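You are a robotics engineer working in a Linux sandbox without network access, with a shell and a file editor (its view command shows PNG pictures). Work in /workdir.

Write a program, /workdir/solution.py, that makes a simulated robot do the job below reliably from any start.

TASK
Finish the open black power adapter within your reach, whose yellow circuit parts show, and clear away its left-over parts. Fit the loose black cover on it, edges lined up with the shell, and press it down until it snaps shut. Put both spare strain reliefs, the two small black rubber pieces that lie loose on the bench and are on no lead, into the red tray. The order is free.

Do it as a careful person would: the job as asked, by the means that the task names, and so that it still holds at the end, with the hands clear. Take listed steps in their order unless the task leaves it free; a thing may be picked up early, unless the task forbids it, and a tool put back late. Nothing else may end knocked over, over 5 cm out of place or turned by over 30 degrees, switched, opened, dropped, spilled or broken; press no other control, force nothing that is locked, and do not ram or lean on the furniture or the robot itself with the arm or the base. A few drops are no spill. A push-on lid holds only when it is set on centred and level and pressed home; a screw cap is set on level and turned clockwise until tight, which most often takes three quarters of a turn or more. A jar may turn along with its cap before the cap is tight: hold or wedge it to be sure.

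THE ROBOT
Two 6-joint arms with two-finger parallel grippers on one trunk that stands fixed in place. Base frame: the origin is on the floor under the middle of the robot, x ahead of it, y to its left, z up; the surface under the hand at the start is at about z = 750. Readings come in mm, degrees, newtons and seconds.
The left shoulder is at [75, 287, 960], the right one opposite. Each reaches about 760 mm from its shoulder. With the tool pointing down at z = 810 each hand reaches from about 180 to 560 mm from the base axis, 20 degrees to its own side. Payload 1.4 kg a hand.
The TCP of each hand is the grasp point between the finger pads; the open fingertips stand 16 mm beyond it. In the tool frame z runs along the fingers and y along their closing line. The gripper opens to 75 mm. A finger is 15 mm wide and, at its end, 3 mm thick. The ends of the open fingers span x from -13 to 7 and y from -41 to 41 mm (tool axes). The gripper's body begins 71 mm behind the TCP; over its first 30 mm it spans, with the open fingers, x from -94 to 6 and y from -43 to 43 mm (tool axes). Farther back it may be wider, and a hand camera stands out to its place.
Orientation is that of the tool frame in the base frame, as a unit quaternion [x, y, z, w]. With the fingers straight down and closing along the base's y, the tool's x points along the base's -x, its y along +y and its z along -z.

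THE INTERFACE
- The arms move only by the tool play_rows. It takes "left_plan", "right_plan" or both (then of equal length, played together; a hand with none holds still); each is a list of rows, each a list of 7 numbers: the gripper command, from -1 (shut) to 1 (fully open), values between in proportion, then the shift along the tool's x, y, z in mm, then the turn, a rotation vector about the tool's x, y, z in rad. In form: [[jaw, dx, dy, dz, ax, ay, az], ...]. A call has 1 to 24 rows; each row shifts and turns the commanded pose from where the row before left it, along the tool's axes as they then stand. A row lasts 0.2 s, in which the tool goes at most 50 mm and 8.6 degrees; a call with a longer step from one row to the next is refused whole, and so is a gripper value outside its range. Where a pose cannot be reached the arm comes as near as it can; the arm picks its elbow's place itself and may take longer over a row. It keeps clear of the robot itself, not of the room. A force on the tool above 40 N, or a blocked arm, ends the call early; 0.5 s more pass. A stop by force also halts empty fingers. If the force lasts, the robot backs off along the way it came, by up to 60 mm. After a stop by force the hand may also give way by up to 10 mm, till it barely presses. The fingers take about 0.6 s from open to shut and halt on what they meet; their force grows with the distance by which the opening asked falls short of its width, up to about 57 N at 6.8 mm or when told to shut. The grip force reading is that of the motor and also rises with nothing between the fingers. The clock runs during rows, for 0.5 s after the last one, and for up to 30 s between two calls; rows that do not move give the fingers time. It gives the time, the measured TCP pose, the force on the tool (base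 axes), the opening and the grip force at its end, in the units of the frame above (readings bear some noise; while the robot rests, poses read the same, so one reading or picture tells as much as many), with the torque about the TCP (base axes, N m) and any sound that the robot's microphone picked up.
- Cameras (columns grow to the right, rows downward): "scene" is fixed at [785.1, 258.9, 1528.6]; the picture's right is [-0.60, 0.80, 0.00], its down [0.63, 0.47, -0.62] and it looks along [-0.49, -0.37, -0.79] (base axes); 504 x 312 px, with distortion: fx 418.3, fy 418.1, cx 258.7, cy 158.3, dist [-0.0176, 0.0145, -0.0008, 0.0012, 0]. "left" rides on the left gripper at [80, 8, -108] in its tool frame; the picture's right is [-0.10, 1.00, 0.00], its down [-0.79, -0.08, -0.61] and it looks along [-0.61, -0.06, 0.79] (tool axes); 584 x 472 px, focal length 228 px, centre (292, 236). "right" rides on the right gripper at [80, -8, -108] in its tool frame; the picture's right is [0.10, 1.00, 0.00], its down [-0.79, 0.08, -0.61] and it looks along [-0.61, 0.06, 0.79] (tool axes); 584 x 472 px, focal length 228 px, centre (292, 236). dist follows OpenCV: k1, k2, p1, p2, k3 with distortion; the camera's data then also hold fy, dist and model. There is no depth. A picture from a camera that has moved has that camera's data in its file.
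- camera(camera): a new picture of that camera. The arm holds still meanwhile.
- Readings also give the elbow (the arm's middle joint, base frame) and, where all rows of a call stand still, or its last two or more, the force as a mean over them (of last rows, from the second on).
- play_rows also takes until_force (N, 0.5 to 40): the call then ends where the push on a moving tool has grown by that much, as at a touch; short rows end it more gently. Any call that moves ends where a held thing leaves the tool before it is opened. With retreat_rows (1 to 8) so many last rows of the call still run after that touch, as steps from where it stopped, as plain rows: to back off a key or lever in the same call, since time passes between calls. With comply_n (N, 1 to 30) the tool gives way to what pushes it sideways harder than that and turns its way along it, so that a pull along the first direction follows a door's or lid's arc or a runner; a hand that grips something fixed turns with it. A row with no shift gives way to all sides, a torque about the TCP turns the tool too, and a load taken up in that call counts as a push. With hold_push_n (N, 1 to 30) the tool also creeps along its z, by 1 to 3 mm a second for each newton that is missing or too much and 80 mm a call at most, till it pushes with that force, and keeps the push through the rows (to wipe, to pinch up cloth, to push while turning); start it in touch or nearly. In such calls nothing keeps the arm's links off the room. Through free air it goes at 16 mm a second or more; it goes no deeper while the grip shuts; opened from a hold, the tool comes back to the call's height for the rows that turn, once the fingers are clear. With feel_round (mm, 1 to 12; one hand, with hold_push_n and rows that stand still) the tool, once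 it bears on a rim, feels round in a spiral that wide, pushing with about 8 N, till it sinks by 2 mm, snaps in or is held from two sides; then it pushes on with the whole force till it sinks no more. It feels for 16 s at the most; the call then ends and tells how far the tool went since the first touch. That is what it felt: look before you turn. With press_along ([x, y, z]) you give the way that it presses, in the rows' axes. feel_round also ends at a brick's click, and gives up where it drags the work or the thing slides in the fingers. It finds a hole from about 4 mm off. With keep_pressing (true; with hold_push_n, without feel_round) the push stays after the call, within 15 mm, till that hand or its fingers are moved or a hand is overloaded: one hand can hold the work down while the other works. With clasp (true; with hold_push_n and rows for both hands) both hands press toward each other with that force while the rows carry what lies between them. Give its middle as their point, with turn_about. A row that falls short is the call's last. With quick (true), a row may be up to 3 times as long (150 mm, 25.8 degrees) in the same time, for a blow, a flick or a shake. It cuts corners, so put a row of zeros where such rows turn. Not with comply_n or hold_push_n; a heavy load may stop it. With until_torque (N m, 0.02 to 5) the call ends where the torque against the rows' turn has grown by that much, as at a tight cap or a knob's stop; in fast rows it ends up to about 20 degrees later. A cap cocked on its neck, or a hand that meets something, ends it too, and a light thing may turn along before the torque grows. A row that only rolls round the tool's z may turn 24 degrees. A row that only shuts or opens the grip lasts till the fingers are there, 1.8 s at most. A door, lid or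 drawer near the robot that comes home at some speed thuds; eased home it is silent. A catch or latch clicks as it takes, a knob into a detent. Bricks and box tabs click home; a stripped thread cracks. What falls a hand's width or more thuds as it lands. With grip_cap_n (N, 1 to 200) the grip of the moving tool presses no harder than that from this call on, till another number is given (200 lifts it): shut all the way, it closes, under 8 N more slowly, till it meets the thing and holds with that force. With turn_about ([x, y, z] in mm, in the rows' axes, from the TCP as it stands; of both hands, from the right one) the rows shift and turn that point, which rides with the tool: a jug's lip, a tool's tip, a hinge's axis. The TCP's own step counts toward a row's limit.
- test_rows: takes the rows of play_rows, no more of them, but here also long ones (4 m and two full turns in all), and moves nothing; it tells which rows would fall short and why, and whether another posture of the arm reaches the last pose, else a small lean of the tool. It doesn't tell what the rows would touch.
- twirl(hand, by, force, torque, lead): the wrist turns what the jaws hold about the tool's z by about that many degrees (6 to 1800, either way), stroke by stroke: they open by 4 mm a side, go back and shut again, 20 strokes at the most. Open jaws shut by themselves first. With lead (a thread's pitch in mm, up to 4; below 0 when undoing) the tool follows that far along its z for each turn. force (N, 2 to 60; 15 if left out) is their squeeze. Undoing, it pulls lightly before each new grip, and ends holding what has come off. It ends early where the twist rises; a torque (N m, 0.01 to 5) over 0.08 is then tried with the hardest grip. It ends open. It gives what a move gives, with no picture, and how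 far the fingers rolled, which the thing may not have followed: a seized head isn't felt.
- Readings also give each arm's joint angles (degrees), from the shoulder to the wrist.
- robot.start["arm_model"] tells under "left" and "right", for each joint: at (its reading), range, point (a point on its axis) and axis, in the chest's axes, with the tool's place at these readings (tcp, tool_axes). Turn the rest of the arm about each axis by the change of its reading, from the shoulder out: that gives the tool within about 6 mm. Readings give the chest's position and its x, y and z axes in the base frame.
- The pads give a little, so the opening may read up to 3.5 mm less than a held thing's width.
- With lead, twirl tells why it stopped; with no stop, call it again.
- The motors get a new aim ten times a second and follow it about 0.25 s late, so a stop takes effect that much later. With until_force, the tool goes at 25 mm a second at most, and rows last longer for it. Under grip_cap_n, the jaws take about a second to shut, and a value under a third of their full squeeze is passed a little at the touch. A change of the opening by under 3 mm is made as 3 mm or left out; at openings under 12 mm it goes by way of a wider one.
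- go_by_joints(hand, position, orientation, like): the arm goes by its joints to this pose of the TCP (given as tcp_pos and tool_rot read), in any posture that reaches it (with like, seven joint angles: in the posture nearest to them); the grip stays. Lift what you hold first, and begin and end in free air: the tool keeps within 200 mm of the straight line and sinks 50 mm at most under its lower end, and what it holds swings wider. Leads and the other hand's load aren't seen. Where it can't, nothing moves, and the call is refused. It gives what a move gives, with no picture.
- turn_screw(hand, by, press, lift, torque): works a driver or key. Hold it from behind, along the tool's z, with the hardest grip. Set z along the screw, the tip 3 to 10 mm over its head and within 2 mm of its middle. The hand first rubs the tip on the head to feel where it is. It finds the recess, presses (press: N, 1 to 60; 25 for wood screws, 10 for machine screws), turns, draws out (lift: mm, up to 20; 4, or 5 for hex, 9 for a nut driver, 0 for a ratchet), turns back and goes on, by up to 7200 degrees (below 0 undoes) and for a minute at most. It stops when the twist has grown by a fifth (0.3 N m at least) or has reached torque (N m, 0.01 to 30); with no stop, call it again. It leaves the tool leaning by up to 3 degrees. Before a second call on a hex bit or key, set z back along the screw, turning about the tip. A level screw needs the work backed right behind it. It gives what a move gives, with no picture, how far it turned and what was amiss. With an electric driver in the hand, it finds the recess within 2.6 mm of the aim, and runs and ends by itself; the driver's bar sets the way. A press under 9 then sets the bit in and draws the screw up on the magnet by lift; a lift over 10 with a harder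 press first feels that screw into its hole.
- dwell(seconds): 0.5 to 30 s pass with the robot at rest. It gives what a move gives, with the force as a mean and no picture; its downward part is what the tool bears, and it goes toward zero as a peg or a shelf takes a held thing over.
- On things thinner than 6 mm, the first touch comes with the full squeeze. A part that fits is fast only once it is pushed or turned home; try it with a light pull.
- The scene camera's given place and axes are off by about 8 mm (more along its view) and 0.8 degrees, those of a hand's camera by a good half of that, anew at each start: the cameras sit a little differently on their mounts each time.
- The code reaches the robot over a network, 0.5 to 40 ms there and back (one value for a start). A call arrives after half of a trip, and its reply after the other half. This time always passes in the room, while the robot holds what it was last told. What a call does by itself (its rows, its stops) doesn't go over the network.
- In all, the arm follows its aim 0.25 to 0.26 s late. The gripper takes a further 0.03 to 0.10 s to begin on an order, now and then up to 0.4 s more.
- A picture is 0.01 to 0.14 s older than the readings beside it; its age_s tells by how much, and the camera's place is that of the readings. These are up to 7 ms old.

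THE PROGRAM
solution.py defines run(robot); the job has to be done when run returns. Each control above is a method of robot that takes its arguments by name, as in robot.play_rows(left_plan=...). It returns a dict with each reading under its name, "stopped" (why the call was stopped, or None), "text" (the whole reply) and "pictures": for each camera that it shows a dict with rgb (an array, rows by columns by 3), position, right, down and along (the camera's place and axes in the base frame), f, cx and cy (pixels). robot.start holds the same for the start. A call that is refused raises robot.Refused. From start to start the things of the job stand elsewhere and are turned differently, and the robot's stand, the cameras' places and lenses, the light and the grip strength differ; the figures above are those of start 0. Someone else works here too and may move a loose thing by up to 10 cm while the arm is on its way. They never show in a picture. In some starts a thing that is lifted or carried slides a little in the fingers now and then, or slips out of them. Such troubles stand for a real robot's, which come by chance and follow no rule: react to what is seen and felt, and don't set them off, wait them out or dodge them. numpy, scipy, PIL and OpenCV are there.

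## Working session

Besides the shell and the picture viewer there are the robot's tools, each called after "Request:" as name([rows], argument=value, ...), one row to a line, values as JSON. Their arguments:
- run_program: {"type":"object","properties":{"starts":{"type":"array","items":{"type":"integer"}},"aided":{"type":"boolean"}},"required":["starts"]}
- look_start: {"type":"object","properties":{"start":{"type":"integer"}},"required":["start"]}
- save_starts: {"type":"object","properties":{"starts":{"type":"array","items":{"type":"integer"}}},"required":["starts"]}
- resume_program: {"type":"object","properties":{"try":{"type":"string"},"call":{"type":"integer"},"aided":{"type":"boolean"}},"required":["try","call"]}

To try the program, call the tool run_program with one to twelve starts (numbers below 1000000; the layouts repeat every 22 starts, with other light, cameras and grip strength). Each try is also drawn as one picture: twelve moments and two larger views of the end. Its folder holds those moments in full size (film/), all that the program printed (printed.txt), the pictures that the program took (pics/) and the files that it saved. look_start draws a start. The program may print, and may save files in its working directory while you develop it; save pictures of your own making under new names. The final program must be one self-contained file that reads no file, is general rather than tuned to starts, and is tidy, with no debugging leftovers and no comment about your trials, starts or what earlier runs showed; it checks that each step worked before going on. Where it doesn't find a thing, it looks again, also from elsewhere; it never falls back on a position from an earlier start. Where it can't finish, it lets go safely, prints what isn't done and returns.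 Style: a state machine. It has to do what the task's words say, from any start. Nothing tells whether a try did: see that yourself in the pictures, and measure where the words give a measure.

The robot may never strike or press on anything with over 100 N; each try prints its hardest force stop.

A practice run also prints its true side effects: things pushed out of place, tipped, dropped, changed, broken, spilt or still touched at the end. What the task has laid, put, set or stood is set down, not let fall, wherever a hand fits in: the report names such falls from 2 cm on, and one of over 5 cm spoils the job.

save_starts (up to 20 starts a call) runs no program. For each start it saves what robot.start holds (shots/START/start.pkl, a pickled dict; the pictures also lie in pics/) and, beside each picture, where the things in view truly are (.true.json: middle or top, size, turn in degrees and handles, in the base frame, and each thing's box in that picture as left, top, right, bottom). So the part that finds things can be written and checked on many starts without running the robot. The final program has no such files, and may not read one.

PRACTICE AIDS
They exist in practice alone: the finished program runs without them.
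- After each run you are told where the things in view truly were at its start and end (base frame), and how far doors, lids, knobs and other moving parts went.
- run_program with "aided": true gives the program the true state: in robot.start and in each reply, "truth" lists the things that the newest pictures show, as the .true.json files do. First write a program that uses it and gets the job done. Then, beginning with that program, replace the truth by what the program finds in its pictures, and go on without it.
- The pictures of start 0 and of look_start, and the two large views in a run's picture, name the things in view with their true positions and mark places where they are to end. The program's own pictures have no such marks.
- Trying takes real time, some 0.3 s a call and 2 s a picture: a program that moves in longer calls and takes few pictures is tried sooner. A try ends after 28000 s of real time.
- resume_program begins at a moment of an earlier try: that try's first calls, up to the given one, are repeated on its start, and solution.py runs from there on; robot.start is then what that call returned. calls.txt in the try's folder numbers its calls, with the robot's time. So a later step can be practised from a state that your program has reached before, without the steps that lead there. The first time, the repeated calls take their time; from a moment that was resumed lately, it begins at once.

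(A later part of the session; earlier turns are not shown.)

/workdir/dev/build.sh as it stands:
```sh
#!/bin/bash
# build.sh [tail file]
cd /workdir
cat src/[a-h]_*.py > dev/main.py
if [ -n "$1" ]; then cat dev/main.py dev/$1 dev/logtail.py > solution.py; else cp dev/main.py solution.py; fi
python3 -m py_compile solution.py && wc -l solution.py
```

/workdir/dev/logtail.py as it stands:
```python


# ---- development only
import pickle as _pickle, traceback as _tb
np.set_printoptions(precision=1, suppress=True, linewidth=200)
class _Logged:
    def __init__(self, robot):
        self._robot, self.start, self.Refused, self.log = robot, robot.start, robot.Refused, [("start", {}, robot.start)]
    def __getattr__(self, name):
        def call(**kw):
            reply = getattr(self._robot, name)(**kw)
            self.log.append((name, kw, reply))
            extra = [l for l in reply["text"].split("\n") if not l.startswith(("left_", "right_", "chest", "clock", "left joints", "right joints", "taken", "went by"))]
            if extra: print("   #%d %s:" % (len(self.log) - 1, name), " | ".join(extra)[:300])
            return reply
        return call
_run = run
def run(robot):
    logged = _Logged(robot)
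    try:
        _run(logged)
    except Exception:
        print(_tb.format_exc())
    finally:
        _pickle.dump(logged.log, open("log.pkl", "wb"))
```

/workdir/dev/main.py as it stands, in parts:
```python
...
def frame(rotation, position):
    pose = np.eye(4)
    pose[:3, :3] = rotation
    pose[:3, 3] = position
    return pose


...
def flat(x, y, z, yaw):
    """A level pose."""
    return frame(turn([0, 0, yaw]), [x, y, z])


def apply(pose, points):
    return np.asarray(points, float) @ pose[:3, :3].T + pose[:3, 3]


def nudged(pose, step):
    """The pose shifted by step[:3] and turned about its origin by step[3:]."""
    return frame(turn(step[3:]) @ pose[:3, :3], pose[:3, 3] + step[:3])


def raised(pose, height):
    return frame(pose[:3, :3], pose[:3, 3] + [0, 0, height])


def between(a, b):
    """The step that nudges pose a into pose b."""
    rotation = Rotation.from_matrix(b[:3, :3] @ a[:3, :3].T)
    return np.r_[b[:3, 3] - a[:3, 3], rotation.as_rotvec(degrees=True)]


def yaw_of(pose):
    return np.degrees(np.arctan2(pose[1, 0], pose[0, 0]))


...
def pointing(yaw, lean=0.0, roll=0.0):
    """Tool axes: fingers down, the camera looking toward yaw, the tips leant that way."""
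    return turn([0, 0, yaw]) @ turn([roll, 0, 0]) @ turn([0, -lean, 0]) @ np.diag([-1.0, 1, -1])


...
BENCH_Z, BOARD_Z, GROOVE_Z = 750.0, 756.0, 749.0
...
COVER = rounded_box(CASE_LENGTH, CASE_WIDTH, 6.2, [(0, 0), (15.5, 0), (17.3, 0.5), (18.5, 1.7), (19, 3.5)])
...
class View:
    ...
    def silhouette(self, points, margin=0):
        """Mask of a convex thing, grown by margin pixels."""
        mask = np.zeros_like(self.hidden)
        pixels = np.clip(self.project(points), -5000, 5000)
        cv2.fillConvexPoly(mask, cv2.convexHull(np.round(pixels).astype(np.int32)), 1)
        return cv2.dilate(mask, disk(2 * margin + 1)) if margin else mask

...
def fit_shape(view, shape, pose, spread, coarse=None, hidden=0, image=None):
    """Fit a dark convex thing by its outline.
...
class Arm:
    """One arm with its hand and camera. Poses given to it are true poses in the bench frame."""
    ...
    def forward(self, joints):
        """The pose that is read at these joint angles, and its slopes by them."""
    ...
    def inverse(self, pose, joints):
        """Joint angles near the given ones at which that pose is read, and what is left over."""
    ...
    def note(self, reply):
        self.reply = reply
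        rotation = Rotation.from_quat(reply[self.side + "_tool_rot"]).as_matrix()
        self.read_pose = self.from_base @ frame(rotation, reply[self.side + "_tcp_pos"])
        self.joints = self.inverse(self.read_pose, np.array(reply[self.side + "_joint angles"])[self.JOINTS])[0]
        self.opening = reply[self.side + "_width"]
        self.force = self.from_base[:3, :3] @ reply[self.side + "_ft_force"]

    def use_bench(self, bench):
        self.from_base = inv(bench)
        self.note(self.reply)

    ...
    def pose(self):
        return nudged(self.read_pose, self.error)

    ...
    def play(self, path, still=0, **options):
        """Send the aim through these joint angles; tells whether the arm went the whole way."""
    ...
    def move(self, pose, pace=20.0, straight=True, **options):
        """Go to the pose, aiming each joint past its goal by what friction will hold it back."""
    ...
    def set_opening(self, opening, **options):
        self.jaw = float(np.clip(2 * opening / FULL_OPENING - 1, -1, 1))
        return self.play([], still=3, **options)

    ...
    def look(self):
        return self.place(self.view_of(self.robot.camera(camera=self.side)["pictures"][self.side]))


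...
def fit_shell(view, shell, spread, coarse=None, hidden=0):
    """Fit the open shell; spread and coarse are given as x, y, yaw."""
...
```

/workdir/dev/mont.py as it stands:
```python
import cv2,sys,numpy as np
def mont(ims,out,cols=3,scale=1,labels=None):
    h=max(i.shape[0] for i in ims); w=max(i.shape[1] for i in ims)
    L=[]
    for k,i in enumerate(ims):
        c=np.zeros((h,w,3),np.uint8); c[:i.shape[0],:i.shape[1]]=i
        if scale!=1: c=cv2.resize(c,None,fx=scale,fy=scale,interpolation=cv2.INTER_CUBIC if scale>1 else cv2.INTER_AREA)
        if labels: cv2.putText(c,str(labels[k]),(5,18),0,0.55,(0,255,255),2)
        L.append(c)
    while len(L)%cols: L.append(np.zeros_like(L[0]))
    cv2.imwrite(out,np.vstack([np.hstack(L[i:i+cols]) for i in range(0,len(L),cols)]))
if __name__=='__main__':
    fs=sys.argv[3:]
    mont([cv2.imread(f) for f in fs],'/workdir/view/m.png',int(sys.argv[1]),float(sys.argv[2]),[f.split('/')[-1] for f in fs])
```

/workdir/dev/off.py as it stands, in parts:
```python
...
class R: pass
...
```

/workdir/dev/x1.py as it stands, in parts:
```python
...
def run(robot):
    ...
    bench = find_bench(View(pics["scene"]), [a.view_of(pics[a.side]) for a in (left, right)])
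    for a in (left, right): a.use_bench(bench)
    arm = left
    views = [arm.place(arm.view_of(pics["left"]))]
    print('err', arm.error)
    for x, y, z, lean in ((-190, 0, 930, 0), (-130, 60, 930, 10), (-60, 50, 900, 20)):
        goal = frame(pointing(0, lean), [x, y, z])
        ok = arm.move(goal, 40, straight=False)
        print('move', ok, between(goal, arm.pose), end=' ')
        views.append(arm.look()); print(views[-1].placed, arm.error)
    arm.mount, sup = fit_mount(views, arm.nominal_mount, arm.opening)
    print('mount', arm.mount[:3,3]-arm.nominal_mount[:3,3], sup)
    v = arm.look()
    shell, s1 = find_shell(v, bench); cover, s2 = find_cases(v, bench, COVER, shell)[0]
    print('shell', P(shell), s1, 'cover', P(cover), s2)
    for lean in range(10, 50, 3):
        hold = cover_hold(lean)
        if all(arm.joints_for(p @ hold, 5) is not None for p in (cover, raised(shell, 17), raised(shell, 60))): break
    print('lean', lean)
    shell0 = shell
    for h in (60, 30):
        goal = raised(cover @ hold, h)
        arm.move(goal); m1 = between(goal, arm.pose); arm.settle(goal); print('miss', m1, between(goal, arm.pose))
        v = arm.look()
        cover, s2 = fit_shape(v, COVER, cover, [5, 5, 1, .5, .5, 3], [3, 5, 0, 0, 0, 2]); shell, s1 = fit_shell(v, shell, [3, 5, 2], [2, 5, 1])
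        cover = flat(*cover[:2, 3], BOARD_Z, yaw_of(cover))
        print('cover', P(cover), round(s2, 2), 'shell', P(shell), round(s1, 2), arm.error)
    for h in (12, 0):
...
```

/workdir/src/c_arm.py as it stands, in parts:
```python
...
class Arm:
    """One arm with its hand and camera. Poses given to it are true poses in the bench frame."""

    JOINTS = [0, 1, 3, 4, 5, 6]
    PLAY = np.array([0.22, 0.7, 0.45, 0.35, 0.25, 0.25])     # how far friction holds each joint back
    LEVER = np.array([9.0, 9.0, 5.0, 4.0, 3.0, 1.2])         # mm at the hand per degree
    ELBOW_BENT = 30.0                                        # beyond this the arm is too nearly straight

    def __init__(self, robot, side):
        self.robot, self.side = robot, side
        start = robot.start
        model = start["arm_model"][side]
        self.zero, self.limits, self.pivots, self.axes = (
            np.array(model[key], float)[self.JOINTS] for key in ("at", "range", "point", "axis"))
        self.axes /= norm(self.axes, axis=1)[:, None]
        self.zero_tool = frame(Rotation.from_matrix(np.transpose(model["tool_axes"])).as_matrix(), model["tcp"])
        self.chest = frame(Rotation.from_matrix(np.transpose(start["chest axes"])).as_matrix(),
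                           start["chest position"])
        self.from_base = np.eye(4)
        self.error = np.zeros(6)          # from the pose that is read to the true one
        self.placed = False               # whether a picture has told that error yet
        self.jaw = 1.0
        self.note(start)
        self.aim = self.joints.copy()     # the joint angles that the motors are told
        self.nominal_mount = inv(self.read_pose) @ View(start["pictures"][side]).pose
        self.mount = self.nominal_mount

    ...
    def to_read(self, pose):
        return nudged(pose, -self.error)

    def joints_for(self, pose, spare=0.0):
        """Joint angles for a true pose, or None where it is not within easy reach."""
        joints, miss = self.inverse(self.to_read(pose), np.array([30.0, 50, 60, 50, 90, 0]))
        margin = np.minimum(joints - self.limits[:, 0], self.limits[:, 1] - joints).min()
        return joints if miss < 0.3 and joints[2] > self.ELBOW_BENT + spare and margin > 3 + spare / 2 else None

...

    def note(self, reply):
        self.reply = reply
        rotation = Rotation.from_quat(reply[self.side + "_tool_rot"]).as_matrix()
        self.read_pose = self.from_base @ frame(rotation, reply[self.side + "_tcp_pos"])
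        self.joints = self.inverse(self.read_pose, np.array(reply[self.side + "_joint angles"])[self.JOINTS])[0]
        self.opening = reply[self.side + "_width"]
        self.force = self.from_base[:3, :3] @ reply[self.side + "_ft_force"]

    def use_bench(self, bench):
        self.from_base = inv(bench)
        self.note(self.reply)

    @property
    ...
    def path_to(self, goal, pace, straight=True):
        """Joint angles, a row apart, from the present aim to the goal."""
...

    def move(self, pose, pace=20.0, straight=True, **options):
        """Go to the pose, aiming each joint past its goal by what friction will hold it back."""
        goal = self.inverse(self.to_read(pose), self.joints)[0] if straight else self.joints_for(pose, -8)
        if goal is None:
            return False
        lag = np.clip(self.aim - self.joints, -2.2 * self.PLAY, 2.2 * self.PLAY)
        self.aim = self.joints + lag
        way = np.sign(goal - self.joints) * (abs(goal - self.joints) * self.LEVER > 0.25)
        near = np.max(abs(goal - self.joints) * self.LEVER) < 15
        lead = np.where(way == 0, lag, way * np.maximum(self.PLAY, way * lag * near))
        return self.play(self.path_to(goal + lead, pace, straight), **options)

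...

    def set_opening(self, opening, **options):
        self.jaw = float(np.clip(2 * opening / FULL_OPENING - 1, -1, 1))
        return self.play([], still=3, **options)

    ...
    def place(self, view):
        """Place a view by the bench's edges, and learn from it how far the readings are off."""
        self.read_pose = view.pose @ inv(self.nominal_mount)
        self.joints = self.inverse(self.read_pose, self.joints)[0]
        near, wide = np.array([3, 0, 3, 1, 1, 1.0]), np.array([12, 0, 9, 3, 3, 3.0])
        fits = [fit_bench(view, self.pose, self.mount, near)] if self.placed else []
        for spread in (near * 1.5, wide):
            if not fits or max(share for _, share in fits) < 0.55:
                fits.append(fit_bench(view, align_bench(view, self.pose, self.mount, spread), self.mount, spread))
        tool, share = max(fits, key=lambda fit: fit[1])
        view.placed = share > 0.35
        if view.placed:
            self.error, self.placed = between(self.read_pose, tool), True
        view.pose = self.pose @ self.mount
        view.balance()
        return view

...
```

```bash
cd /workdir && cat > dev/x3.py <<'EOF'
def P(p): return np.r_[p[:3,3], Rotation.from_matrix(p[:3,:3]).as_rotvec(degrees=True)]
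def run(robot):
    S = _pickle.load(open('/workdir/runs/007_start0/state.pkl', 'rb')); L = _pickle.load(open('/workdir/runs/007_start0/log.pkl', 'rb'))
    now, robot.start = robot.start, L[0][2]
    print(list(now.keys())[-6:])
    arm = Arm(robot, 'left'); arm.use_bench(S['bench']); arm.note(L[51][2]); arm.mount, arm.error, arm.aim, arm.placed = S['mount'], S['error'], S['aim'], True
    arm.jaw = -1.0; held, shell = S['held'], S['shell']
    def step(d, **kw):
        goal = nudged(arm.forward(arm.aim)[0], np.array(d, float))
        return arm.play([arm.inverse(goal, arm.aim)[0]], **kw)
    def show(look):
        s = ''
        if look:
            v = arm.look(); c, s2 = fit_shape(v, COVER, arm.pose @ held, [4, 2, 3, 1, 4, 1]); sh, s1 = fit_shell(v, shell, [1, 4, .5], None, hidden=v.silhouette(apply(c, COVER), 3))
            s = 'slip %s %.2f shell %s %.2f' % (P(inv(arm.pose @ held) @ c), s2, between(shell, sh)[[0, 1, 5]], s1)
        print(P(inv(shell) @ arm.pose @ held), arm.force, s)
    for k in range(16):
        step([0, 0, -3, 0, 0, 0]); show(k % 3 == 2)
    down = (arm.pose[:3, :3].T @ [0, 0, -1]).tolist()
    for n in (10, 20, 30):
        arm.play([], still=12, hold_push_n=n, press_along=down); show(True)
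    arm.set_opening(75); show(True)
    arm.aim = arm.joints.copy(); arm.move(raised(arm.pose, 50)); arm.look()
EOF
dev/build.sh x3.py
```

```text
779 solution.py
```

Request:
resume_program(try="007_start0", call=51, aided=true)

```text
start 0: the program ran to its end; ended at 66 s after 31 calls; force stops 0; side effects: none; picture: runs/010_start0/film.png
truly, at the start (base frame, mm): closed power adapter middle [489.0, 14.0, 772.0], turned -133.0 degrees; spare strain relief middle [321.0, 74.0, 754.0], turned -130.0 degrees; red reject tray middle [573.0, -148.0, 775.0], turned -135.0 degrees; spare strain relief middle [376.0, -85.0, 760.0], turned 163.0 degrees; white rag middle [220.0, -131.0, 762.0], its own corners [[306.0, -111.0, 760.0], [252.0, -137.0, 753.0], [191.0, -226.0, 758.0], [138.0, -41.0, 742.0]], 49% lying open; strain relief middle [435.0, 41.0, 773.0], turned -133.0 degrees; output lead middle [420.0, 99.0, 756.0]; white rag middle [366.0, -364.0, 764.0], its own corners [[446.0, -328.0, 755.0], [387.0, -353.0, 751.0], [265.0, -423.0, 753.0], [365.0, -242.0, 751.0]], 40% lying open; coiled lead middle [471.0, 180.0, 755.0], turned 47.0 degrees; plug lead middle [496.0, 226.0, 752.0]; adapter cover middle [559.0, 78.0, 765.0], turned -135.0 degrees; barrel plug middle [547.0, 260.0, 755.0], turned -135.0 degrees
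truly, at the end (base frame, mm): closed power adapter middle [488.0, 14.0, 772.0], turned -134.0 degrees; spare strain relief middle [321.0, 74.0, 754.0], turned -130.0 degrees; red reject tray middle [573.0, -148.0, 775.0], turned -135.0 degrees; spare strain relief middle [376.0, -85.0, 760.0], turned 163.0 degrees; adapter cover middle [494.0, 10.0, 784.0], turned -134.0 degrees; output wire middle [445.0, 25.0, 772.0]; strain relief middle [434.0, 42.0, 773.0], turned -133.0 degrees; output lead middle [419.0, 100.0, 756.0]; coiled lead middle [471.0, 180.0, 755.0], turned 47.0 degrees; plug lead middle [496.0, 226.0, 752.0]; white rag middle [220.0, -131.0, 762.0], its own corners [[306.0, -111.0, 760.0], [252.0, -137.0, 753.0], [191.0, -226.0, 758.0], [138.0, -41.0, 742.0]], 49% lying open; barrel plug middle [547.0, 260.0, 755.0], turned -135.0 degrees; white rag middle [366.0, -364.0, 764.0], its own corners [[446.0, -328.0, 755.0], [387.0, -353.0, 751.0], [265.0, -423.0, 753.0], [365.0, -242.0, 751.0]], 40% lying open; aluminium profile middle [707.0, -240.0, 770.0], turned -133.0 degrees
["left joints allow a turn about the tool's z of", 'chest position', 'chest axes', 'truth', 'pictures', 'arm_model']
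[ 2.   0.2 35.9  0.1 -0.6  0.1] [10.8  2.7 -0.6] 
[ 2.6  0.3 35.6  0.2 -0.7 -0. ] [11.6  1.8 -0.7] 
[ 1.6  0.1 33.8  0.2 -0.6  0. ] [ 2.7  1.  -0.5] slip [-0.1  0.1 -0.1 -0.   0.   0.1] 0.71 shell [-0.  -0.3 -0.1] 0.74
[ 4.4 -0.1 33.6  0.2 -1.2  0. ] [2.6 0.4 0.1] 
[ 5.  -0.2 32.3  0.3 -1.3 -0.1] [ 3.3  1.  -0.1] 
[ 5.   0.6 32.7  0.3 -1.4 -0. ] [-0.1  0.1  0.9] slip [-0.1 -0.  -0.2 -0.1 -0.   0. ] 0.73 shell [ 0.1 -0.2 -0.3] 0.87
[ 6.6  0.6 31.4  0.4 -1.7  0. ] [-0.8 -0.2  1.3] 
[ 8.5  0.4 29.   0.3 -2.1 -0.1] [-3.3 -1.5  1.5] 
[ 6.4  0.7 25.8  0.4 -1.8 -0. ] [-5.4 -2.   1.3] slip [-0.   0.1 -0.1  0.1  0.1  0.1] 0.71 shell [ 0.  -0.4 -0.3] 0.84
[ 7.9  0.9 24.6  0.4 -2.   0. ] [-1.  -0.9  1.2] 
[ 7.2  0.5 21.6  0.3 -2.1 -0.1] [1.  0.3 2.2] 
[ 7.   0.7 20.8  0.4 -1.9 -0. ] [-1.1 -0.   1.7] slip [-0.1  0.1 -0.1  0.1  0.1  0.1] 0.71 shell [ 0.1 -0.4 -0.3] 0.89
[ 8.   0.7 20.7  0.4 -2.1 -0.1] [-1.4 -1.3  2.6] 
[ 8.8  0.6 20.1  0.4 -2.2  0. ] [0.2 0.4 5. ] 
[ 7.9  0.6 20.1  0.5 -2.2 -0. ] [-6.1 -1.3  5.6] slip [-0.   0.1 -0.1 -0.   0.1  0.1] 0.70 shell [-0.  -0.4 -0.1] 0.67
[ 8.8  0.6 20.2  0.4 -2.3  0. ] [-5.6 -1.9  6. ] 
[ 8.3  0.4 19.7  0.5 -2.3 -0. ] [-4.  -0.7 10.4] slip [-0.2  0.  -0.   0.   0.6 -0. ] 0.72 shell [ 0.  -0.6 -0.2] 0.72
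[10.   0.5 17.9  0.1 -2.6  0.2] [-10.6  -2.1  18.8] slip [-0.8  0.   0.  -0.1  2.8 -0. ] 0.73 shell [ 0.2 -1.4 -0.4] 0.85
[10.2  0.5 17.8  0.1 -2.4  0.2] [-15.6  -3.4  28.4] slip [-0.7  0.   0.1 -0.   2.5 -0.1] 0.73 shell [ 0.2 -1.4 -0.3] 0.77
[ 7.2  1.1 20.  -0.1 -1.4  0.2] [-5.8 -1.2 -0.7] slip [-0.5  0.1 -0.9  0.1  3.  -0.1] 0.79 shell [-0.  -0.1 -0.1] 0.89
```

```bash
cd /workdir && python3 - <<'EOF'
s=open('src/c_arm.py').read()
s=s.replace('''    PLAY = np.array([0.22, 0.7, 0.45, 0.35, 0.25, 0.25])     # how far friction holds each joint back
''','''    PLAY = np.array([0.15, 0.7, 0.35, 0.35, 0.25, 0.25])     # how far friction holds each joint back
''')
s=s.replace('''        self.nominal_mount = inv''','''        self.sag = np.zeros(6)            # the lead of the aim at which a joint is pulled neither way
        self.play_width = self.PLAY.copy()
        self.way = np.zeros(6)            # the way that each joint last went
        self.nominal_mount = inv''')
a=s.index('    def note(self'); b=s.index('    def use_bench')
s=s[:a]+'''    def note(self, reply):
        self.reply = reply
        joints = np.array(reply[self.side + "_joint angles"], float)[self.JOINTS]
        pose, slopes = self.forward(joints)
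        # The angles are read in tenths of a degree; the tool's position is read more finely.
        rest = apply(self.from_base, reply[self.side + "_tcp_pos"]) - pose[:3, 3]
        self.joints = joints + np.linalg.pinv(slopes[:3]) @ rest
        self.read_pose = self.forward(self.joints)[0]
        self.opening = reply[self.side + "_width"]
        self.force = self.from_base[:3, :3] @ reply[self.side + "_ft_force"]

'''+s[b:]
a=s.index('    def move(self'); b=s.index('    def set_opening')
s=s[:a]+'''    def drive(self, goal, pace, straight=True, **options):
        """Go to these joint angles, aiming each past its goal by what friction will hold it back."""
        before = self.joints
        way = np.sign(goal - before) * (abs(goal - before) > 1e-6)
        lead = self.sag + np.where(way == 0, 0.4 * self.way, way) * self.play_width
        if not self.play(self.path_to(goal + lead, pace, straight), **options):
            return False
        surprise = self.aim - self.joints - lead
        went = (self.joints - before) * way > 0.1
        surprise = np.where(went | (surprise * way > 0), surprise, 0)
        turned = (way == -self.way) & (abs(goal - before) < 6)
        self.play_width = np.clip(self.play_width + 0.3 * turned * way * surprise, 0.4 * self.PLAY, 2 * self.PLAY)
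        self.sag += np.where(turned, 0.3, 0.6) * surprise
        self.way = np.where(way == 0, 0.0, way)
        return True

    def move(self, pose, pace=20.0, straight=True, **options):
        goal = self.inverse(self.to_read(pose), self.joints)[0] if straight else self.joints_for(pose, -8)
        return goal is not None and self.drive(goal, pace, straight, **options)

    def nudge(self, pose, slack, **options):
        """A short step to the pose with only those joints whose own scatter is worth it."""
        miss = between(self.pose, pose) / slack
        slopes = self.forward(self.joints)[1] / np.array(slack)[:, None]

        def expected_miss(step):
            scatter = (step != 0) * (0.04 + 0.15 * self.PLAY * (1 + (np.sign(step) != self.way)))
            return norm(slopes @ step - miss) ** 2 + norm(slopes * scatter) ** 2

        steps = [np.linalg.pinv(slopes * moving) @ miss * moving for moving in list(np.ndindex((2,) * 6))[1:]]
        return self.drive(self.joints + min(steps, key=expected_miss), 10.0, **options)

    def settle(self, pose, slack, pace=20.0, tries=8):
        """Go to the pose and correct until the readings agree with it within the slack."""
        if norm(between(self.pose, pose) / [1, 1, 1, 0.3, 0.3, 0.3]) > 12 and not self.move(pose, pace):
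            return False
        for _ in range(tries):
            if np.all(abs(between(self.pose, pose)) < slack) or not self.nudge(pose, slack):
                break
        return np.all(abs(between(self.pose, pose)) < 2 * np.array(slack))

'''+s[b:]
s=s.replace('''        self.read_pose = view.pose @ inv(self.nominal_mount)
        self.joints = self.inverse(self.read_pose, self.joints)[0]
''','')
open('src/c_arm.py','w').write(s)
EOF
cat > dev/x2.py <<'EOF'
def run(robot):
    arm = Arm(robot, "left"); arm.use_bench(flat(492, 0, 0, -45))
    rng = np.random.default_rng(1)
    SL = np.array([.8, .8, 1.5, .6, .6, .5]); S2 = np.array([.6, .6, 3, .7, .7, .4])
    for k in range(4):
        goal = frame(pointing(rng.uniform(-3, 3), 22), [-30 + rng.uniform(-10, 10), [100, 0][k % 2], 880])
        arm.move(goal, 30); out = [norm(between(arm.pose, goal) / SL)]
        for i in range(5):
            arm.nudge(goal, SL); out.append(norm(between(arm.pose, goal) / SL))
        print('settle', np.array(out), 'w', np.round(arm.play_width * 100).astype(int), 'sag', np.round(arm.sag * 100).astype(int))
        E = []
        for i in range(10):
            goal = raised(goal, -3); arm.nudge(goal, S2); E.append(between(goal, arm.pose))
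        E = np.array(E); print(' x', E[:, 0], '\n y', E[:, 1], '\n max', abs(E).max(0))
EOF
dev/build.sh x2.py
```

```text
793 solution.py
```

Request:
run_program(starts=[1,3], aided=true)

```text
start 1: the program ran to its end; ended at 52 s after 64 calls; force stops 0; side effects: none; picture: runs/011_start1/film.png
truly, at the start (base frame, mm): closed power adapter middle [524.0, -22.0, 772.0], turned -133.0 degrees; spare strain relief middle [417.0, -7.0, 754.0], turned -98.0 degrees; red reject tray middle [634.0, -153.0, 775.0], turned 42.0 degrees; spare strain relief middle [453.0, -84.0, 760.0], turned 22.0 degrees; white rag middle [256.0, -166.0, 762.0], its own corners [[341.0, -146.0, 760.0], [287.0, -172.0, 753.0], [226.0, -262.0, 758.0], [174.0, -76.0, 742.0]], 49% lying open; output lead middle [455.0, 64.0, 756.0]; strain relief middle [471.0, 6.0, 773.0], turned -133.0 degrees; coiled lead middle [506.0, 144.0, 755.0], turned 47.0 degrees; plug lead middle [531.0, 190.0, 752.0]; white rag middle [401.0, -399.0, 764.0], its own corners [[482.0, -363.0, 755.0], [422.0, -388.0, 751.0], [301.0, -458.0, 753.0], [400.0, -277.0, 751.0]], 40% lying open; adapter cover middle [594.0, 43.0, 765.0], turned -135.0 degrees; barrel plug middle [583.0, 224.0, 755.0], turned -135.0 degrees
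truly, at the end (base frame, mm): closed power adapter middle [524.0, -22.0, 772.0], turned -133.0 degrees; spare strain relief middle [417.0, -7.0, 754.0], turned -98.0 degrees; red reject tray middle [634.0, -153.0, 775.0], turned 42.0 degrees; spare strain relief middle [453.0, -84.0, 760.0], turned 22.0 degrees; strain relief middle [471.0, 6.0, 773.0], turned -133.0 degrees; output lead middle [455.0, 64.0, 756.0]; adapter cover middle [594.0, 43.0, 765.0], turned -135.0 degrees; coiled lead middle [506.0, 144.0, 755.0], turned 47.0 degrees; plug lead middle [531.0, 190.0, 752.0]; white rag middle [256.0, -166.0, 762.0], its own corners [[341.0, -146.0, 760.0], [287.0, -172.0, 753.0], [226.0, -262.0, 758.0], [174.0, -76.0, 742.0]], 49% lying open; barrel plug middle [583.0, 224.0, 755.0], turned -135.0 degrees; white rag middle [401.0, -399.0, 764.0], its own corners [[482.0, -363.0, 755.0], [422.0, -388.0, 751.0], [301.0, -458.0, 753.0], [400.0, -277.0, 751.0]], 40% lying open; aluminium profile middle [743.0, -276.0, 770.0], turned -133.0 degrees
settle [2.  4.1 5.5 1.6 1.  1.5] w [15 70 33 39 25 25] sag [-16  34 -15   9   6  -9]
 x [ 0.2 -0.2  0.3 -0.2 -0.2 -0.4  1.   0.1  0.3 -1.8] 
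 y [-0.2 -0.6 -0.4  1.4 -0.6  0.1  0.3  0.3  0.2 -0.4] 
 max [1.8 1.4 3.2 0.5 0.6 0.1]
settle [2.7 1.3 1.4 1.5 1.7 0.6] w [15 70 36 41 29 25] sag [ -5  27 -63  20   6  -7]
 x [ 0.6  1.2  0.2  3.6  0.6 -0.6  0.5 -0.7  0.2  0.9] 
 y [ 0.2  0.8  0.3  0.1  1.5 -0.7  1.2 -0.1 -0.3  0.1] 
 max [3.6 1.5 3.9 0.6 0.8 0.3]
settle [4.4 1.  1.9 1.5 2.2 2.2] w [16 70 36 41 22 16] sag [ 11  37 -58  56  12  13]
 x [-1.3  0.1  1.4  1.7 -0.  -0.1 -0.9  1.8  0.1 -1.6] 
 y [-0.2  0.8  0.6 -0.2  0.3 -0.4 -0.4  0.1 -0.5 -0.6] 
 max [1.8 0.8 5.4 0.7 0.5 0.1]
settle [5.8 1.5 1.5 1.8 1.7 0.8] w [16 70 36 41 22 16] sag [ -4  -9   6  17  11 -10]
 x [-0.1  2.  -0.9 -1.1  0.5 -0.6 -0.2  1.3 -0.7 -0.9] 
 y [-0.1  0.3  0.1 -0.6  0.5  0.1  0.2 -1.  -0.1 -0.2] 
 max [2.  1.  3.8 0.6 0.4 0.3]

start 3: the program ran to its end; ended at 53 s after 64 calls; force stops 0; side effects: none; picture: runs/011_start3/film.png
truly, at the start (base frame, mm): closed power adapter middle [489.0, 14.0, 772.0], turned -133.0 degrees; spare strain relief middle [322.0, -55.0, 754.0], turned -36.0 degrees; red reject tray middle [559.0, -168.0, 775.0], turned -123.0 degrees; spare strain relief middle [404.0, -131.0, 760.0], turned -50.0 degrees; white rag middle [220.0, -131.0, 762.0], its own corners [[306.0, -111.0, 760.0], [252.0, -137.0, 753.0], [191.0, -226.0, 758.0], [138.0, -41.0, 742.0]], 49% lying open; output lead middle [420.0, 99.0, 756.0]; strain relief middle [435.0, 41.0, 773.0], turned -133.0 degrees; white rag middle [366.0, -364.0, 764.0], its own corners [[446.0, -328.0, 755.0], [387.0, -353.0, 751.0], [265.0, -423.0, 753.0], [365.0, -242.0, 751.0]], 40% lying open; coiled lead middle [471.0, 180.0, 755.0], turned 47.0 degrees; plug lead middle [496.0, 226.0, 752.0]; adapter cover middle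 [559.0, 78.0, 765.0], turned -135.0 degrees; barrel plug middle [547.0, 260.0, 755.0], turned -135.0 degrees
truly, at the end (base frame, mm): closed power adapter middle [489.0, 14.0, 772.0], turned -133.0 degrees; spare strain relief middle [322.0, -55.0, 754.0], turned -36.0 degrees; red reject tray middle [559.0, -168.0, 775.0], turned -123.0 degrees; spare strain relief middle [404.0, -131.0, 760.0], turned -50.0 degrees; strain relief middle [435.0, 41.0, 773.0], turned -133.0 degrees; output lead middle [420.0, 99.0, 756.0]; adapter cover middle [559.0, 78.0, 765.0], turned -135.0 degrees; coiled lead middle [471.0, 180.0, 755.0], turned 47.0 degrees; plug lead middle [496.0, 226.0, 752.0]; white rag middle [220.0, -131.0, 762.0], its own corners [[306.0, -111.0, 760.0], [252.0, -137.0, 753.0], [191.0, -226.0, 758.0], [138.0, -41.0, 742.0]], 49% lying open; barrel plug middle [547.0, 260.0, 755.0], turned -135.0 degrees; white rag middle [366.0, -364.0, 764.0], its own corners [[446.0, -328.0, 755.0], [387.0, -353.0, 751.0], [265.0, -423.0, 753.0], [365.0, -242.0, 751.0]], 40% lying open; aluminium profile middle [707.0, -240.0, 770.0], turned -133.0 degrees
settle [3.2 1.1 1.1 3.5 3.9 7.2] w [15 70 35 29 25 25] sag [  2  -7 -41 -26   5   0]
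 x [ 2.5  1.9  1.   2.3 -0.9  0.3 -0.1  1.  -0.2  0.3] 
 y [ 1.8  1.   0.2  0.9 -0.5 -0.7  0.4 -0.4  1.6 -0.4] 
 max [2.5 1.8 6.6 0.5 0.7 0.2]
settle [1.4 1.4 1.4 1.5 2.2 2.1] w [15 70 23 29 17 25] sag [ -1 -28 -13  25  29   3]
 x [ 0.7  0.  -0.1 -0.8 -0.8 -0.8  1.2 -1.5 -0.8  1.7] 
 y [ 0.8  0.6  0.8  0.9  0.6  0.2  0.4 -1.3 -0.4  0.7] 
 max [1.7 1.3 5.  0.4 0.5 0.4]
settle [3.4 0.9 3.2 1.5 1.8 2.7] w [15 70 38 32 26 14] sag [  9  29 -89  71  -6   9]
 x [ 2.6 -0.1 -0.2 -0.2  1.8  0.1  0.1  0.8 -1.4 -0.5] 
 y [ 1.  -0.4 -0.1  0.2  0.6 -0.2 -0.2 -0.4  0.6 -0.7] 
 max [2.6 1.  6.6 0.5 0.9 0.1]
settle [1.8 2.3 1.7 2.9 0.9 0.8] w [15 70 38 23 29 14] sag [  2  -1 -28  37 -11   1]
 x [-0.8 -1.7 -0.1  0.8  0.6  0.8  1.1  0.9  0.6  0.8] 
 y [ 0.2  0.3 -0.1 -0.1  1.  -0.6  0.2 -0.1 -0.2  0.4] 
 max [1.7 1.  3.1 0.6 0.9 0.1]
```

```bash
cd /workdir/dev && cat > an5.py <<'EOF'
from off import *
np.set_printoptions(precision=2,suppress=True,linewidth=200)
def load(run):
    L=pickle.load(open(f'../runs/{run}/log.pkl','rb')); r=R(); r.start=L[0][2]; side='left'
    a=Arm(r,side); a.use_bench(flat(0,0,0,-45)); cmd=a.read_pose.copy(); out={}
    for i,(n,k,rep) in enumerate(L):
        if n=='play_rows':
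            for row in k[side+'_plan']: cmd=cmd@frame(Rotation.from_rotvec(row[4:]).as_matrix(),row[1:4])
            a.note(rep); j=np.array(rep[side+'_joint angles'])[a.JOINTS]
            raw=a.from_base@frame(Rotation.from_quat(rep['left_tool_rot']).as_matrix(),rep['left_tcp_pos'])
            out[i]=dict(j=j,jf=a.joints,q=a.inverse(cmd,a.joints)[0],ik=a.inverse(raw,a.joints)[0],d=between(a.forward(j)[0],raw),p=a.read_pose,cmd=cmd,j3=rep['left_joint angles'][2],F=a.force,el=rep['left_elbow'])
    return out
if __name__=='__main__':
    X=[];Y=[];D=[]
    for run,segs in (('009_start1',[range(5,16),range(19,30),range(33,44)]),('009_start2',[range(5,16),range(19,30),range(33,44)]),('008_start0',[range(34,40),range(47,56),range(80,94)])):
        o=load(run)
        for sg in segs:
            lag=np.array([o[i]['q']-o[i]['j'] for i in sg]); Y.append(lag-lag.mean(0))
            x=np.array([np.r_[o[i]['d'],o[i-1]['d']] for i in sg]); X.append(x-x.mean(0))
            D.append(np.array([between(o[i]['cmd'],o[i]['p']) for i in sg]).std(0))
        print(set(v['j3'] for v in o.values()))
    X=np.vstack(X);Y=np.vstack(Y); print(X.std(0),Y.std(0)); print(np.corrcoef(Y.T,X.T)[:6]); print(np.array(D))
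    print([np.corrcoef(Y[1:,k],Y[:-1,k])[0,1].round(2) for k in range(6)])
EOF
python3 an5.py
```

```text
{0.0}
{0.0}
{0.0}
[0.19 0.26 0.3  0.04 0.06 0.05 0.2  0.25 0.29 0.04 0.06 0.05] [0.06 0.14 0.25 0.13 0.03 0.05]
[[ 1.    0.43 -0.46  0.45  0.79  0.69  0.19 -0.38  0.02 -0.09  0.19 -0.55  0.28  0.04  0.25 -0.14  0.01 -0.37]
 [ 0.43  1.   -0.87  0.73  0.48  0.5   0.06  0.04 -0.14 -0.08  0.16 -0.13  0.24 -0.01  0.11 -0.01  0.01 -0.27]
 [-0.46 -0.87  1.   -0.91 -0.51 -0.47 -0.1  -0.03 -0.1  -0.06 -0.05  0.2  -0.24 -0.01 -0.14 -0.    0.02  0.35]
 [ 0.45  0.73 -0.91  1.    0.5   0.43 -0.04 -0.07  0.05  0.06  0.21 -0.24  0.21 -0.09  0.09  0.08 -0.04 -0.39]
 [ 0.79  0.48 -0.51  0.5   1.    0.74  0.02 -0.01 -0.04  0.11  0.19 -0.22  0.27  0.04  0.12  0.01 -0.   -0.29]
 [ 0.69  0.5  -0.47  0.43  0.74  1.    0.09  0.08 -0.04 -0.17  0.2   0.03  0.27  0.02  0.05 -0.16  0.14 -0.19]]
[[0.45 0.56 0.27 0.03 0.03 0.04]
 [0.72 0.45 0.33 0.02 0.04 0.03]
 [0.48 0.43 0.45 0.02 0.04 0.03]
 [0.5  0.48 0.33 0.02 0.04 0.04]
 [0.59 0.36 0.41 0.03 0.03 0.03]
 [0.44 0.44 0.27 0.03 0.02 0.03]
 [0.44 0.38 1.35 0.05 0.19 0.04]
 [0.41 0.33 0.39 0.02 0.04 0.03]
 [0.46 0.36 0.66 0.03 0.08 0.04]]
[np.float64(0.44), np.float64(0.26), np.float64(0.35), np.float64(0.31), np.float64(0.47), np.float64(0.47)]
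```

```bash
cd /workdir && cat > dev/x2.py <<'EOF'
def run(robot):
    arm = Arm(robot, "left"); arm.use_bench(flat(492, 0, 0, -45))
    rng = np.random.default_rng(1)
    S2 = np.array([.6, .6, 3, .7, .7, .4]); out = {}
    for k in range(20):
        mode = k % 4
        goal = frame(pointing(rng.uniform(-3, 3), 22), [-30 + rng.uniform(-10, 10), rng.uniform(-40, 50), 850])
        arm.move(nudged(goal, np.array([0, 50, 45, 0, 0, 0])), 30)
        arm.move(nudged(goal, np.array([-3 if mode == 3 else 0, 0, 42, 0, 0, 0])), 30)
        arm.move(raised(goal, 28), 10)
        E = []
        for h in range(24, -1, -3):
            g = raised(goal, h); miss = between(arm.pose, g)
            if mode == 0:
                miss[[0, 1, 3, 4, 5]] *= .5; arm.nudge(nudged(arm.pose, miss), S2)
            elif mode == 1:
                miss[[0, 1, 3, 4, 5]] *= .5; arm.move(nudged(arm.pose, miss))
            else:
                miss[[0, 1, 3, 4, 5]] *= .45; miss[2] = np.clip(miss[2], -5, -2)
                arm.play([arm.inverse(nudged(arm.forward(arm.aim)[0], miss), arm.aim)[0]])
            E.append(between(g, arm.pose))
        out.setdefault(mode, []).append(E)
    for m, E in out.items():
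        E = np.array(E); print(m, 'first', np.sqrt((E[:, :2] ** 2).mean((0, 1))), 'late', np.round(np.sqrt((E[:, 4:] ** 2).mean((0, 1))) * 100).astype(int), 'max', abs(E[:, 4:]).max((0, 1)))
    print(arm.play_width * 100, arm.sag * 100)
EOF
dev/build.sh x2.py
```

```text
804 solution.py
```

Request:
run_program(starts=[3], aided=true)

```text
start 3: the program ran to its end; ended at 203 s after 240 calls; force stops 0; side effects: none; picture: runs/012_start3/film.png
truly, at the start (base frame, mm): closed power adapter middle [489.0, 14.0, 772.0], turned -133.0 degrees; spare strain relief middle [322.0, -55.0, 754.0], turned -36.0 degrees; red reject tray middle [559.0, -168.0, 775.0], turned -123.0 degrees; spare strain relief middle [404.0, -131.0, 760.0], turned -50.0 degrees; white rag middle [220.0, -131.0, 762.0], its own corners [[306.0, -111.0, 760.0], [252.0, -137.0, 753.0], [191.0, -226.0, 758.0], [138.0, -41.0, 742.0]], 49% lying open; output lead middle [420.0, 99.0, 756.0]; strain relief middle [435.0, 41.0, 773.0], turned -133.0 degrees; white rag middle [366.0, -364.0, 764.0], its own corners [[446.0, -328.0, 755.0], [387.0, -353.0, 751.0], [265.0, -423.0, 753.0], [365.0, -242.0, 751.0]], 40% lying open; coiled lead middle [471.0, 180.0, 755.0], turned 47.0 degrees; plug lead middle [496.0, 226.0, 752.0]; adapter cover middle [559.0, 78.0, 765.0], turned -135.0 degrees; barrel plug middle [547.0, 260.0, 755.0], turned -135.0 degrees
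truly, at the end (base frame, mm): closed power adapter middle [489.0, 14.0, 772.0], turned -133.0 degrees; spare strain relief middle [322.0, -55.0, 754.0], turned -36.0 degrees; red reject tray middle [559.0, -168.0, 775.0], turned -123.0 degrees; spare strain relief middle [404.0, -131.0, 760.0], turned -50.0 degrees; strain relief middle [435.0, 41.0, 773.0], turned -133.0 degrees; adapter cover middle [559.0, 78.0, 765.0], turned -135.0 degrees; output lead middle [420.0, 99.0, 756.0]; coiled lead middle [471.0, 180.0, 755.0], turned 47.0 degrees; plug lead middle [496.0, 226.0, 752.0]; white rag middle [220.0, -131.0, 762.0], its own corners [[306.0, -111.0, 760.0], [252.0, -137.0, 753.0], [191.0, -226.0, 758.0], [138.0, -41.0, 742.0]], 49% lying open; barrel plug middle [547.0, 260.0, 755.0], turned -135.0 degrees; white rag middle [366.0, -364.0, 764.0], its own corners [[446.0, -328.0, 755.0], [387.0, -353.0, 751.0], [265.0, -423.0, 753.0], [365.0, -242.0, 751.0]], 40% lying open; aluminium profile middle [707.0, -240.0, 770.0], turned -133.0 degrees
0 first [1.1 0.6 1.5 0.2 0.5 0.2] late [146  56 162  45  86  12] max [3.5 1.4 3.1 0.9 1.6 0.3]
1 first [0.9 0.9 1.2 0.1 0.2 0.1] late [ 62  53 115   9  21  10] max [1.3 1.4 2.7 0.2 0.4 0.3]
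2 first [0.6 0.7 1.4 0.1 0.2 0.1] late [ 61  51 208  13  24  13] max [1.5 1.  5.5 0.3 0.9 0.3]
3 first [0.6 0.9 1.4 0.2 0.2 0.2] late [ 56  46 118  10  15  13] max [1.2 1.2 2.8 0.2 0.3 0.3]
[19.8 92.1 40.1 41.4 21.6 13.6] [ -8.7   9.7 -58.3  40.4   3.8  -3.1]
```

```bash
cd /workdir && python3 - <<'EOF'
s=open('src/c_arm.py').read()
a=s.index('    def nudge(self'); b=s.index('    def set_opening')
s=s[:a]+'''    def step_to(self, pose, **options):
        """A short step to the pose's height that makes up half of the other misses, since each step scatters."""
        return self.move(nudged(self.pose, between(self.pose, pose) * [0.5, 0.5, 1, 0.5, 0.5, 0.5]), 10.0, **options)

    def settle(self, pose, slack=(1.5, 1.5, 2.5), pace=20.0):
        """Go to the pose and correct until the readings agree with it within the slack (x, y, z)."""
        slack = np.r_[slack, 1.0, 1.0, 1.0]
        if not self.move(pose, pace):
            return False
        for _ in range(5):
            miss = between(self.pose, pose)
            if np.all(abs(miss) < slack) or not self.move(nudged(self.pose, 0.65 * miss), pace):
                break
        return np.all(abs(between(self.pose, pose)) < 3 * slack)

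'''+s[b:]
s=s.replace("PLAY = np.array([0.15, 0.7, 0.35, 0.35, 0.25, 0.25])","PLAY = np.array([0.17, 0.8, 0.38, 0.38, 0.22, 0.18])")
s=s.replace("np.where(way == 0, 0.4 * self.way, way) * self.play_width","way * self.play_width").replace("np.sign(goal - before) * (abs(goal - before) > 1e-6)","np.sign(goal - before)").replace("self.way = np.where(way == 0, 0.0, way)","self.way = way")
open('src/c_arm.py','w').write(s)
s=open('dev/x1.py').read()
s=s[:s.index("    shell0 = shell")].replace("p @ hold, 5)","p @ hold, 15)").replace("print('move', ok, between(goal, arm.pose), end=' ')","pass").replace("; print(views[-1].placed, arm.error)","")+'''    for h in (50, 25):
        arm.settle(raised(cover @ hold, h))
        v = arm.look()
        cover, s2 = fit_shape(v, COVER, cover, [5, 5, 1, .5, .5, 3], [3, 5, 0, 0, 0, 2]); shell, s1 = fit_shell(v, shell, [3, 5, 2], [2, 5, 1])
        cover = flat(*cover[:2, 3], BOARD_Z, yaw_of(cover))
    arm.move(raised(cover @ hold, 10), 8)
    for h in (6, 3, 0): arm.step_to(raised(cover @ hold, h))
    arm.set_opening(0, grip_cap_n=40)
    v = arm.look(); c, s2 = fit_shape(v, COVER, cover, [5, 5, 1, .5, .5, 3]); print('grip', arm.opening, between(c @ hold, arm.pose))
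    held = inv(arm.pose) @ c
    arm.move(raised(arm.pose, 45), 10)
    v = arm.look(); c, s2 = fit_shape(v, COVER, arm.pose @ held, [4, 2, 3, 1, 4, 1]); held = inv(arm.pose) @ c
    arm.move(raised(shell, 52) @ inv(held), 15)
    arm.move(raised(shell, 38) @ inv(held), 10)
    v = arm.look(); shell, s1 = fit_shell(v, shell, [1, 4, .5], [0, 4, 0], hidden=v.silhouette(apply(arm.pose @ held, COVER), 3))
    print('CALL', len(robot.log) - 1)
    _pickle.dump(({k: v for k, v in vars(arm).items() if k != 'robot'}, held, shell), open('state.pkl', 'wb'))
    fit(arm, held, shell, (0, 0, 0))

def fit(arm, held, shell, off):
    goal = shell @ flat(off[0], off[1], 0, off[2])
    def show(look):
        s = ''
        if look:
            v = arm.look(); c, s2 = fit_shape(v, COVER, arm.pose @ held, [4, 2, 3, 1, 4, 1]); sh, s1 = fit_shell(v, shell, [1, 4, .5], None, hidden=v.silhouette(apply(c, COVER), 3))
            s = 'slip %s %.2f shell %s %.2f' % (P(inv(arm.pose @ held) @ c)[[0, 2, 4]], s2, between(shell, sh)[[0, 1, 5]], s1)
        print(P(inv(shell) @ arm.pose @ held), arm.force, s)
    for h in (34, 31, 28, 25, 22, 20, 18, 16, 14):
        arm.step_to(raised(goal, h) @ inv(held))
        if h < 28: show(h in (25, 14))
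    down = (arm.pose[:3, :3].T @ [0, 0, -1]).tolist()
    for n in (10, 20, 30):
        arm.play([], still=12, hold_push_n=n, press_along=down); show(True)
    arm.set_opening(75); show(True)
    arm.aim = arm.joints.copy(); arm.move(raised(arm.pose, 50)); arm.look()
'''
open('dev/x1.py','w').write(s)
EOF
dev/build.sh x1.py
```

```text
837 solution.py
```

Request:
run_program(starts=[3], aided=true)

```text
start 3: the program ran to its end; ended at 41 s after 47 calls; force stops 1, the hardest at 40 N; side effects: none; picture: runs/013_start3/film.png
truly, at the start (base frame, mm): closed power adapter middle [489.0, 14.0, 772.0], turned -133.0 degrees; spare strain relief middle [322.0, -55.0, 754.0], turned -36.0 degrees; red reject tray middle [559.0, -168.0, 775.0], turned -123.0 degrees; spare strain relief middle [404.0, -131.0, 760.0], turned -50.0 degrees; white rag middle [220.0, -131.0, 762.0], its own corners [[306.0, -111.0, 760.0], [252.0, -137.0, 753.0], [191.0, -226.0, 758.0], [138.0, -41.0, 742.0]], 49% lying open; output lead middle [420.0, 99.0, 756.0]; strain relief middle [435.0, 41.0, 773.0], turned -133.0 degrees; white rag middle [366.0, -364.0, 764.0], its own corners [[446.0, -328.0, 755.0], [387.0, -353.0, 751.0], [265.0, -423.0, 753.0], [365.0, -242.0, 751.0]], 40% lying open; coiled lead middle [471.0, 180.0, 755.0], turned 47.0 degrees; plug lead middle [496.0, 226.0, 752.0]; adapter cover middle [559.0, 78.0, 765.0], turned -135.0 degrees; barrel plug middle [547.0, 260.0, 755.0], turned -135.0 degrees
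truly, at the end (base frame, mm): closed power adapter middle [490.0, 13.0, 772.0], turned -133.0 degrees; spare strain relief middle [322.0, -55.0, 754.0], turned -36.0 degrees; red reject tray middle [559.0, -168.0, 775.0], turned -123.0 degrees; spare strain relief middle [404.0, -131.0, 760.0], turned -50.0 degrees; adapter cover middle [511.0, -6.0, 787.0], turned -134.0 degrees; output wire middle [447.0, 24.0, 773.0]; strain relief middle [436.0, 42.0, 773.0], turned -132.0 degrees; output lead middle [420.0, 99.0, 756.0]; coiled lead middle [471.0, 180.0, 755.0], turned 47.0 degrees; plug lead middle [496.0, 226.0, 752.0]; white rag middle [220.0, -131.0, 762.0], its own corners [[306.0, -111.0, 760.0], [252.0, -137.0, 753.0], [191.0, -226.0, 758.0], [138.0, -41.0, 742.0]], 49% lying open; barrel plug middle [547.0, 260.0, 755.0], turned -135.0 degrees; white rag middle [366.0, -364.0, 764.0], its own corners [[446.0, -328.0, 755.0], [387.0, -353.0, 751.0], [265.0, -423.0, 753.0], [365.0, -242.0, 751.0]], 40% lying open; aluminium profile middle [707.0, -240.0, 770.0], turned -133.0 degrees
err [-8.3  0.  -6.3  1.   0.6 -0.5]
mount [ 1.3 -3.6 -0.8] 1.0
shell [-17.2   2.7 756.    0.    0.    1.5] 0.7692307692307693 cover [-11.4  99.4 755.3   0.2  -0.1   0.3] 0.864406779661017
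lean 19
grip 57.5 [-1.5  0.1 -1.5 -0.3  0.4 -0.2]
CALL 26
[ 1.   1.7 31.9  0.2 -0.3 -0.1] [-2.5  1.3  4.2] slip [-0.1 -0.2 -0.2] 0.61 shell [-0.1 -0.9 -0.2] 0.81
[ 1.   1.7 31.2  0.2 -0.3 -0.1] [1.7 2.1 9.2] 
[ 1.2  1.7 30.9  0.3 -0.5 -0.1] [ 3.9  2.8 12. ] 
[ 1.3  1.5 30.3  0.2 -0.5  0. ] [ 2.2  2.6 13.6] 
[ 1.6  1.6 29.5  0.1 -0.8  0. ] [ 0.1  1.6 16.6] 
[13.4  1.3 21.6  0.1 -3.4 -0.1] [-5.9  0.4 13.4] slip [-2.  -0.8  3.4] 0.26 shell [ 0.1 -1.  -0.3] 0.88
[13.6  1.3 21.6  0.2 -3.4 -0.1] [-3.   0.8 13.5] slip [-1.8 -0.7  3.1] 0.25 shell [ 0.  -1.  -0.3] 0.89
[29.2  1.7 20.7  0.8 -6.8  0.1] [-4.4  0.6 18.1] slip [-0.3  1.3 -0.6] 0.22 shell [ 0.1 -0.9 -0.5] 0.84
[34.   1.8 19.7  0.7 -7.7  0.4] [-11.1  -0.5  29.2] slip [-0.9 -0.  -1.3] 0.20 shell [ 0.1 -1.  -0.6] 0.73
   #44 play_rows: stops so far: 1, the hardest at 40 N | stopped in row 1 (left hand): the force on the tool passed its limit at 40 N (the readings are from after the stop); the commanded pose is now the measured one
[34.2  3.9 -0.2 -0.2 -7.2  0.4] [-2.9 -0.5  0.4] slip [-0.   0.5  1.2] 0.09 shell [ 0.1 -0.4 -0.8] 0.80
   #46 play_rows: stops so far: 1, the hardest at 40 N
```

```bash
cd /workdir && python3 - <<'EOF'
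import cv2,glob,sys
sys.path.insert(0,'dev')
from mont import mont
fs=sorted(glob.glob('runs/013_start3/pics/*left.png'))[-10:]
fs=[fs[i] for i in (0,1,2,3,8,9)]
mont([cv2.imread(f)[70:290,180:400] for f in fs],'view/m.png',3,2.4,[f[-12:] for f in fs])
EOF
```

```text
(no output)
```

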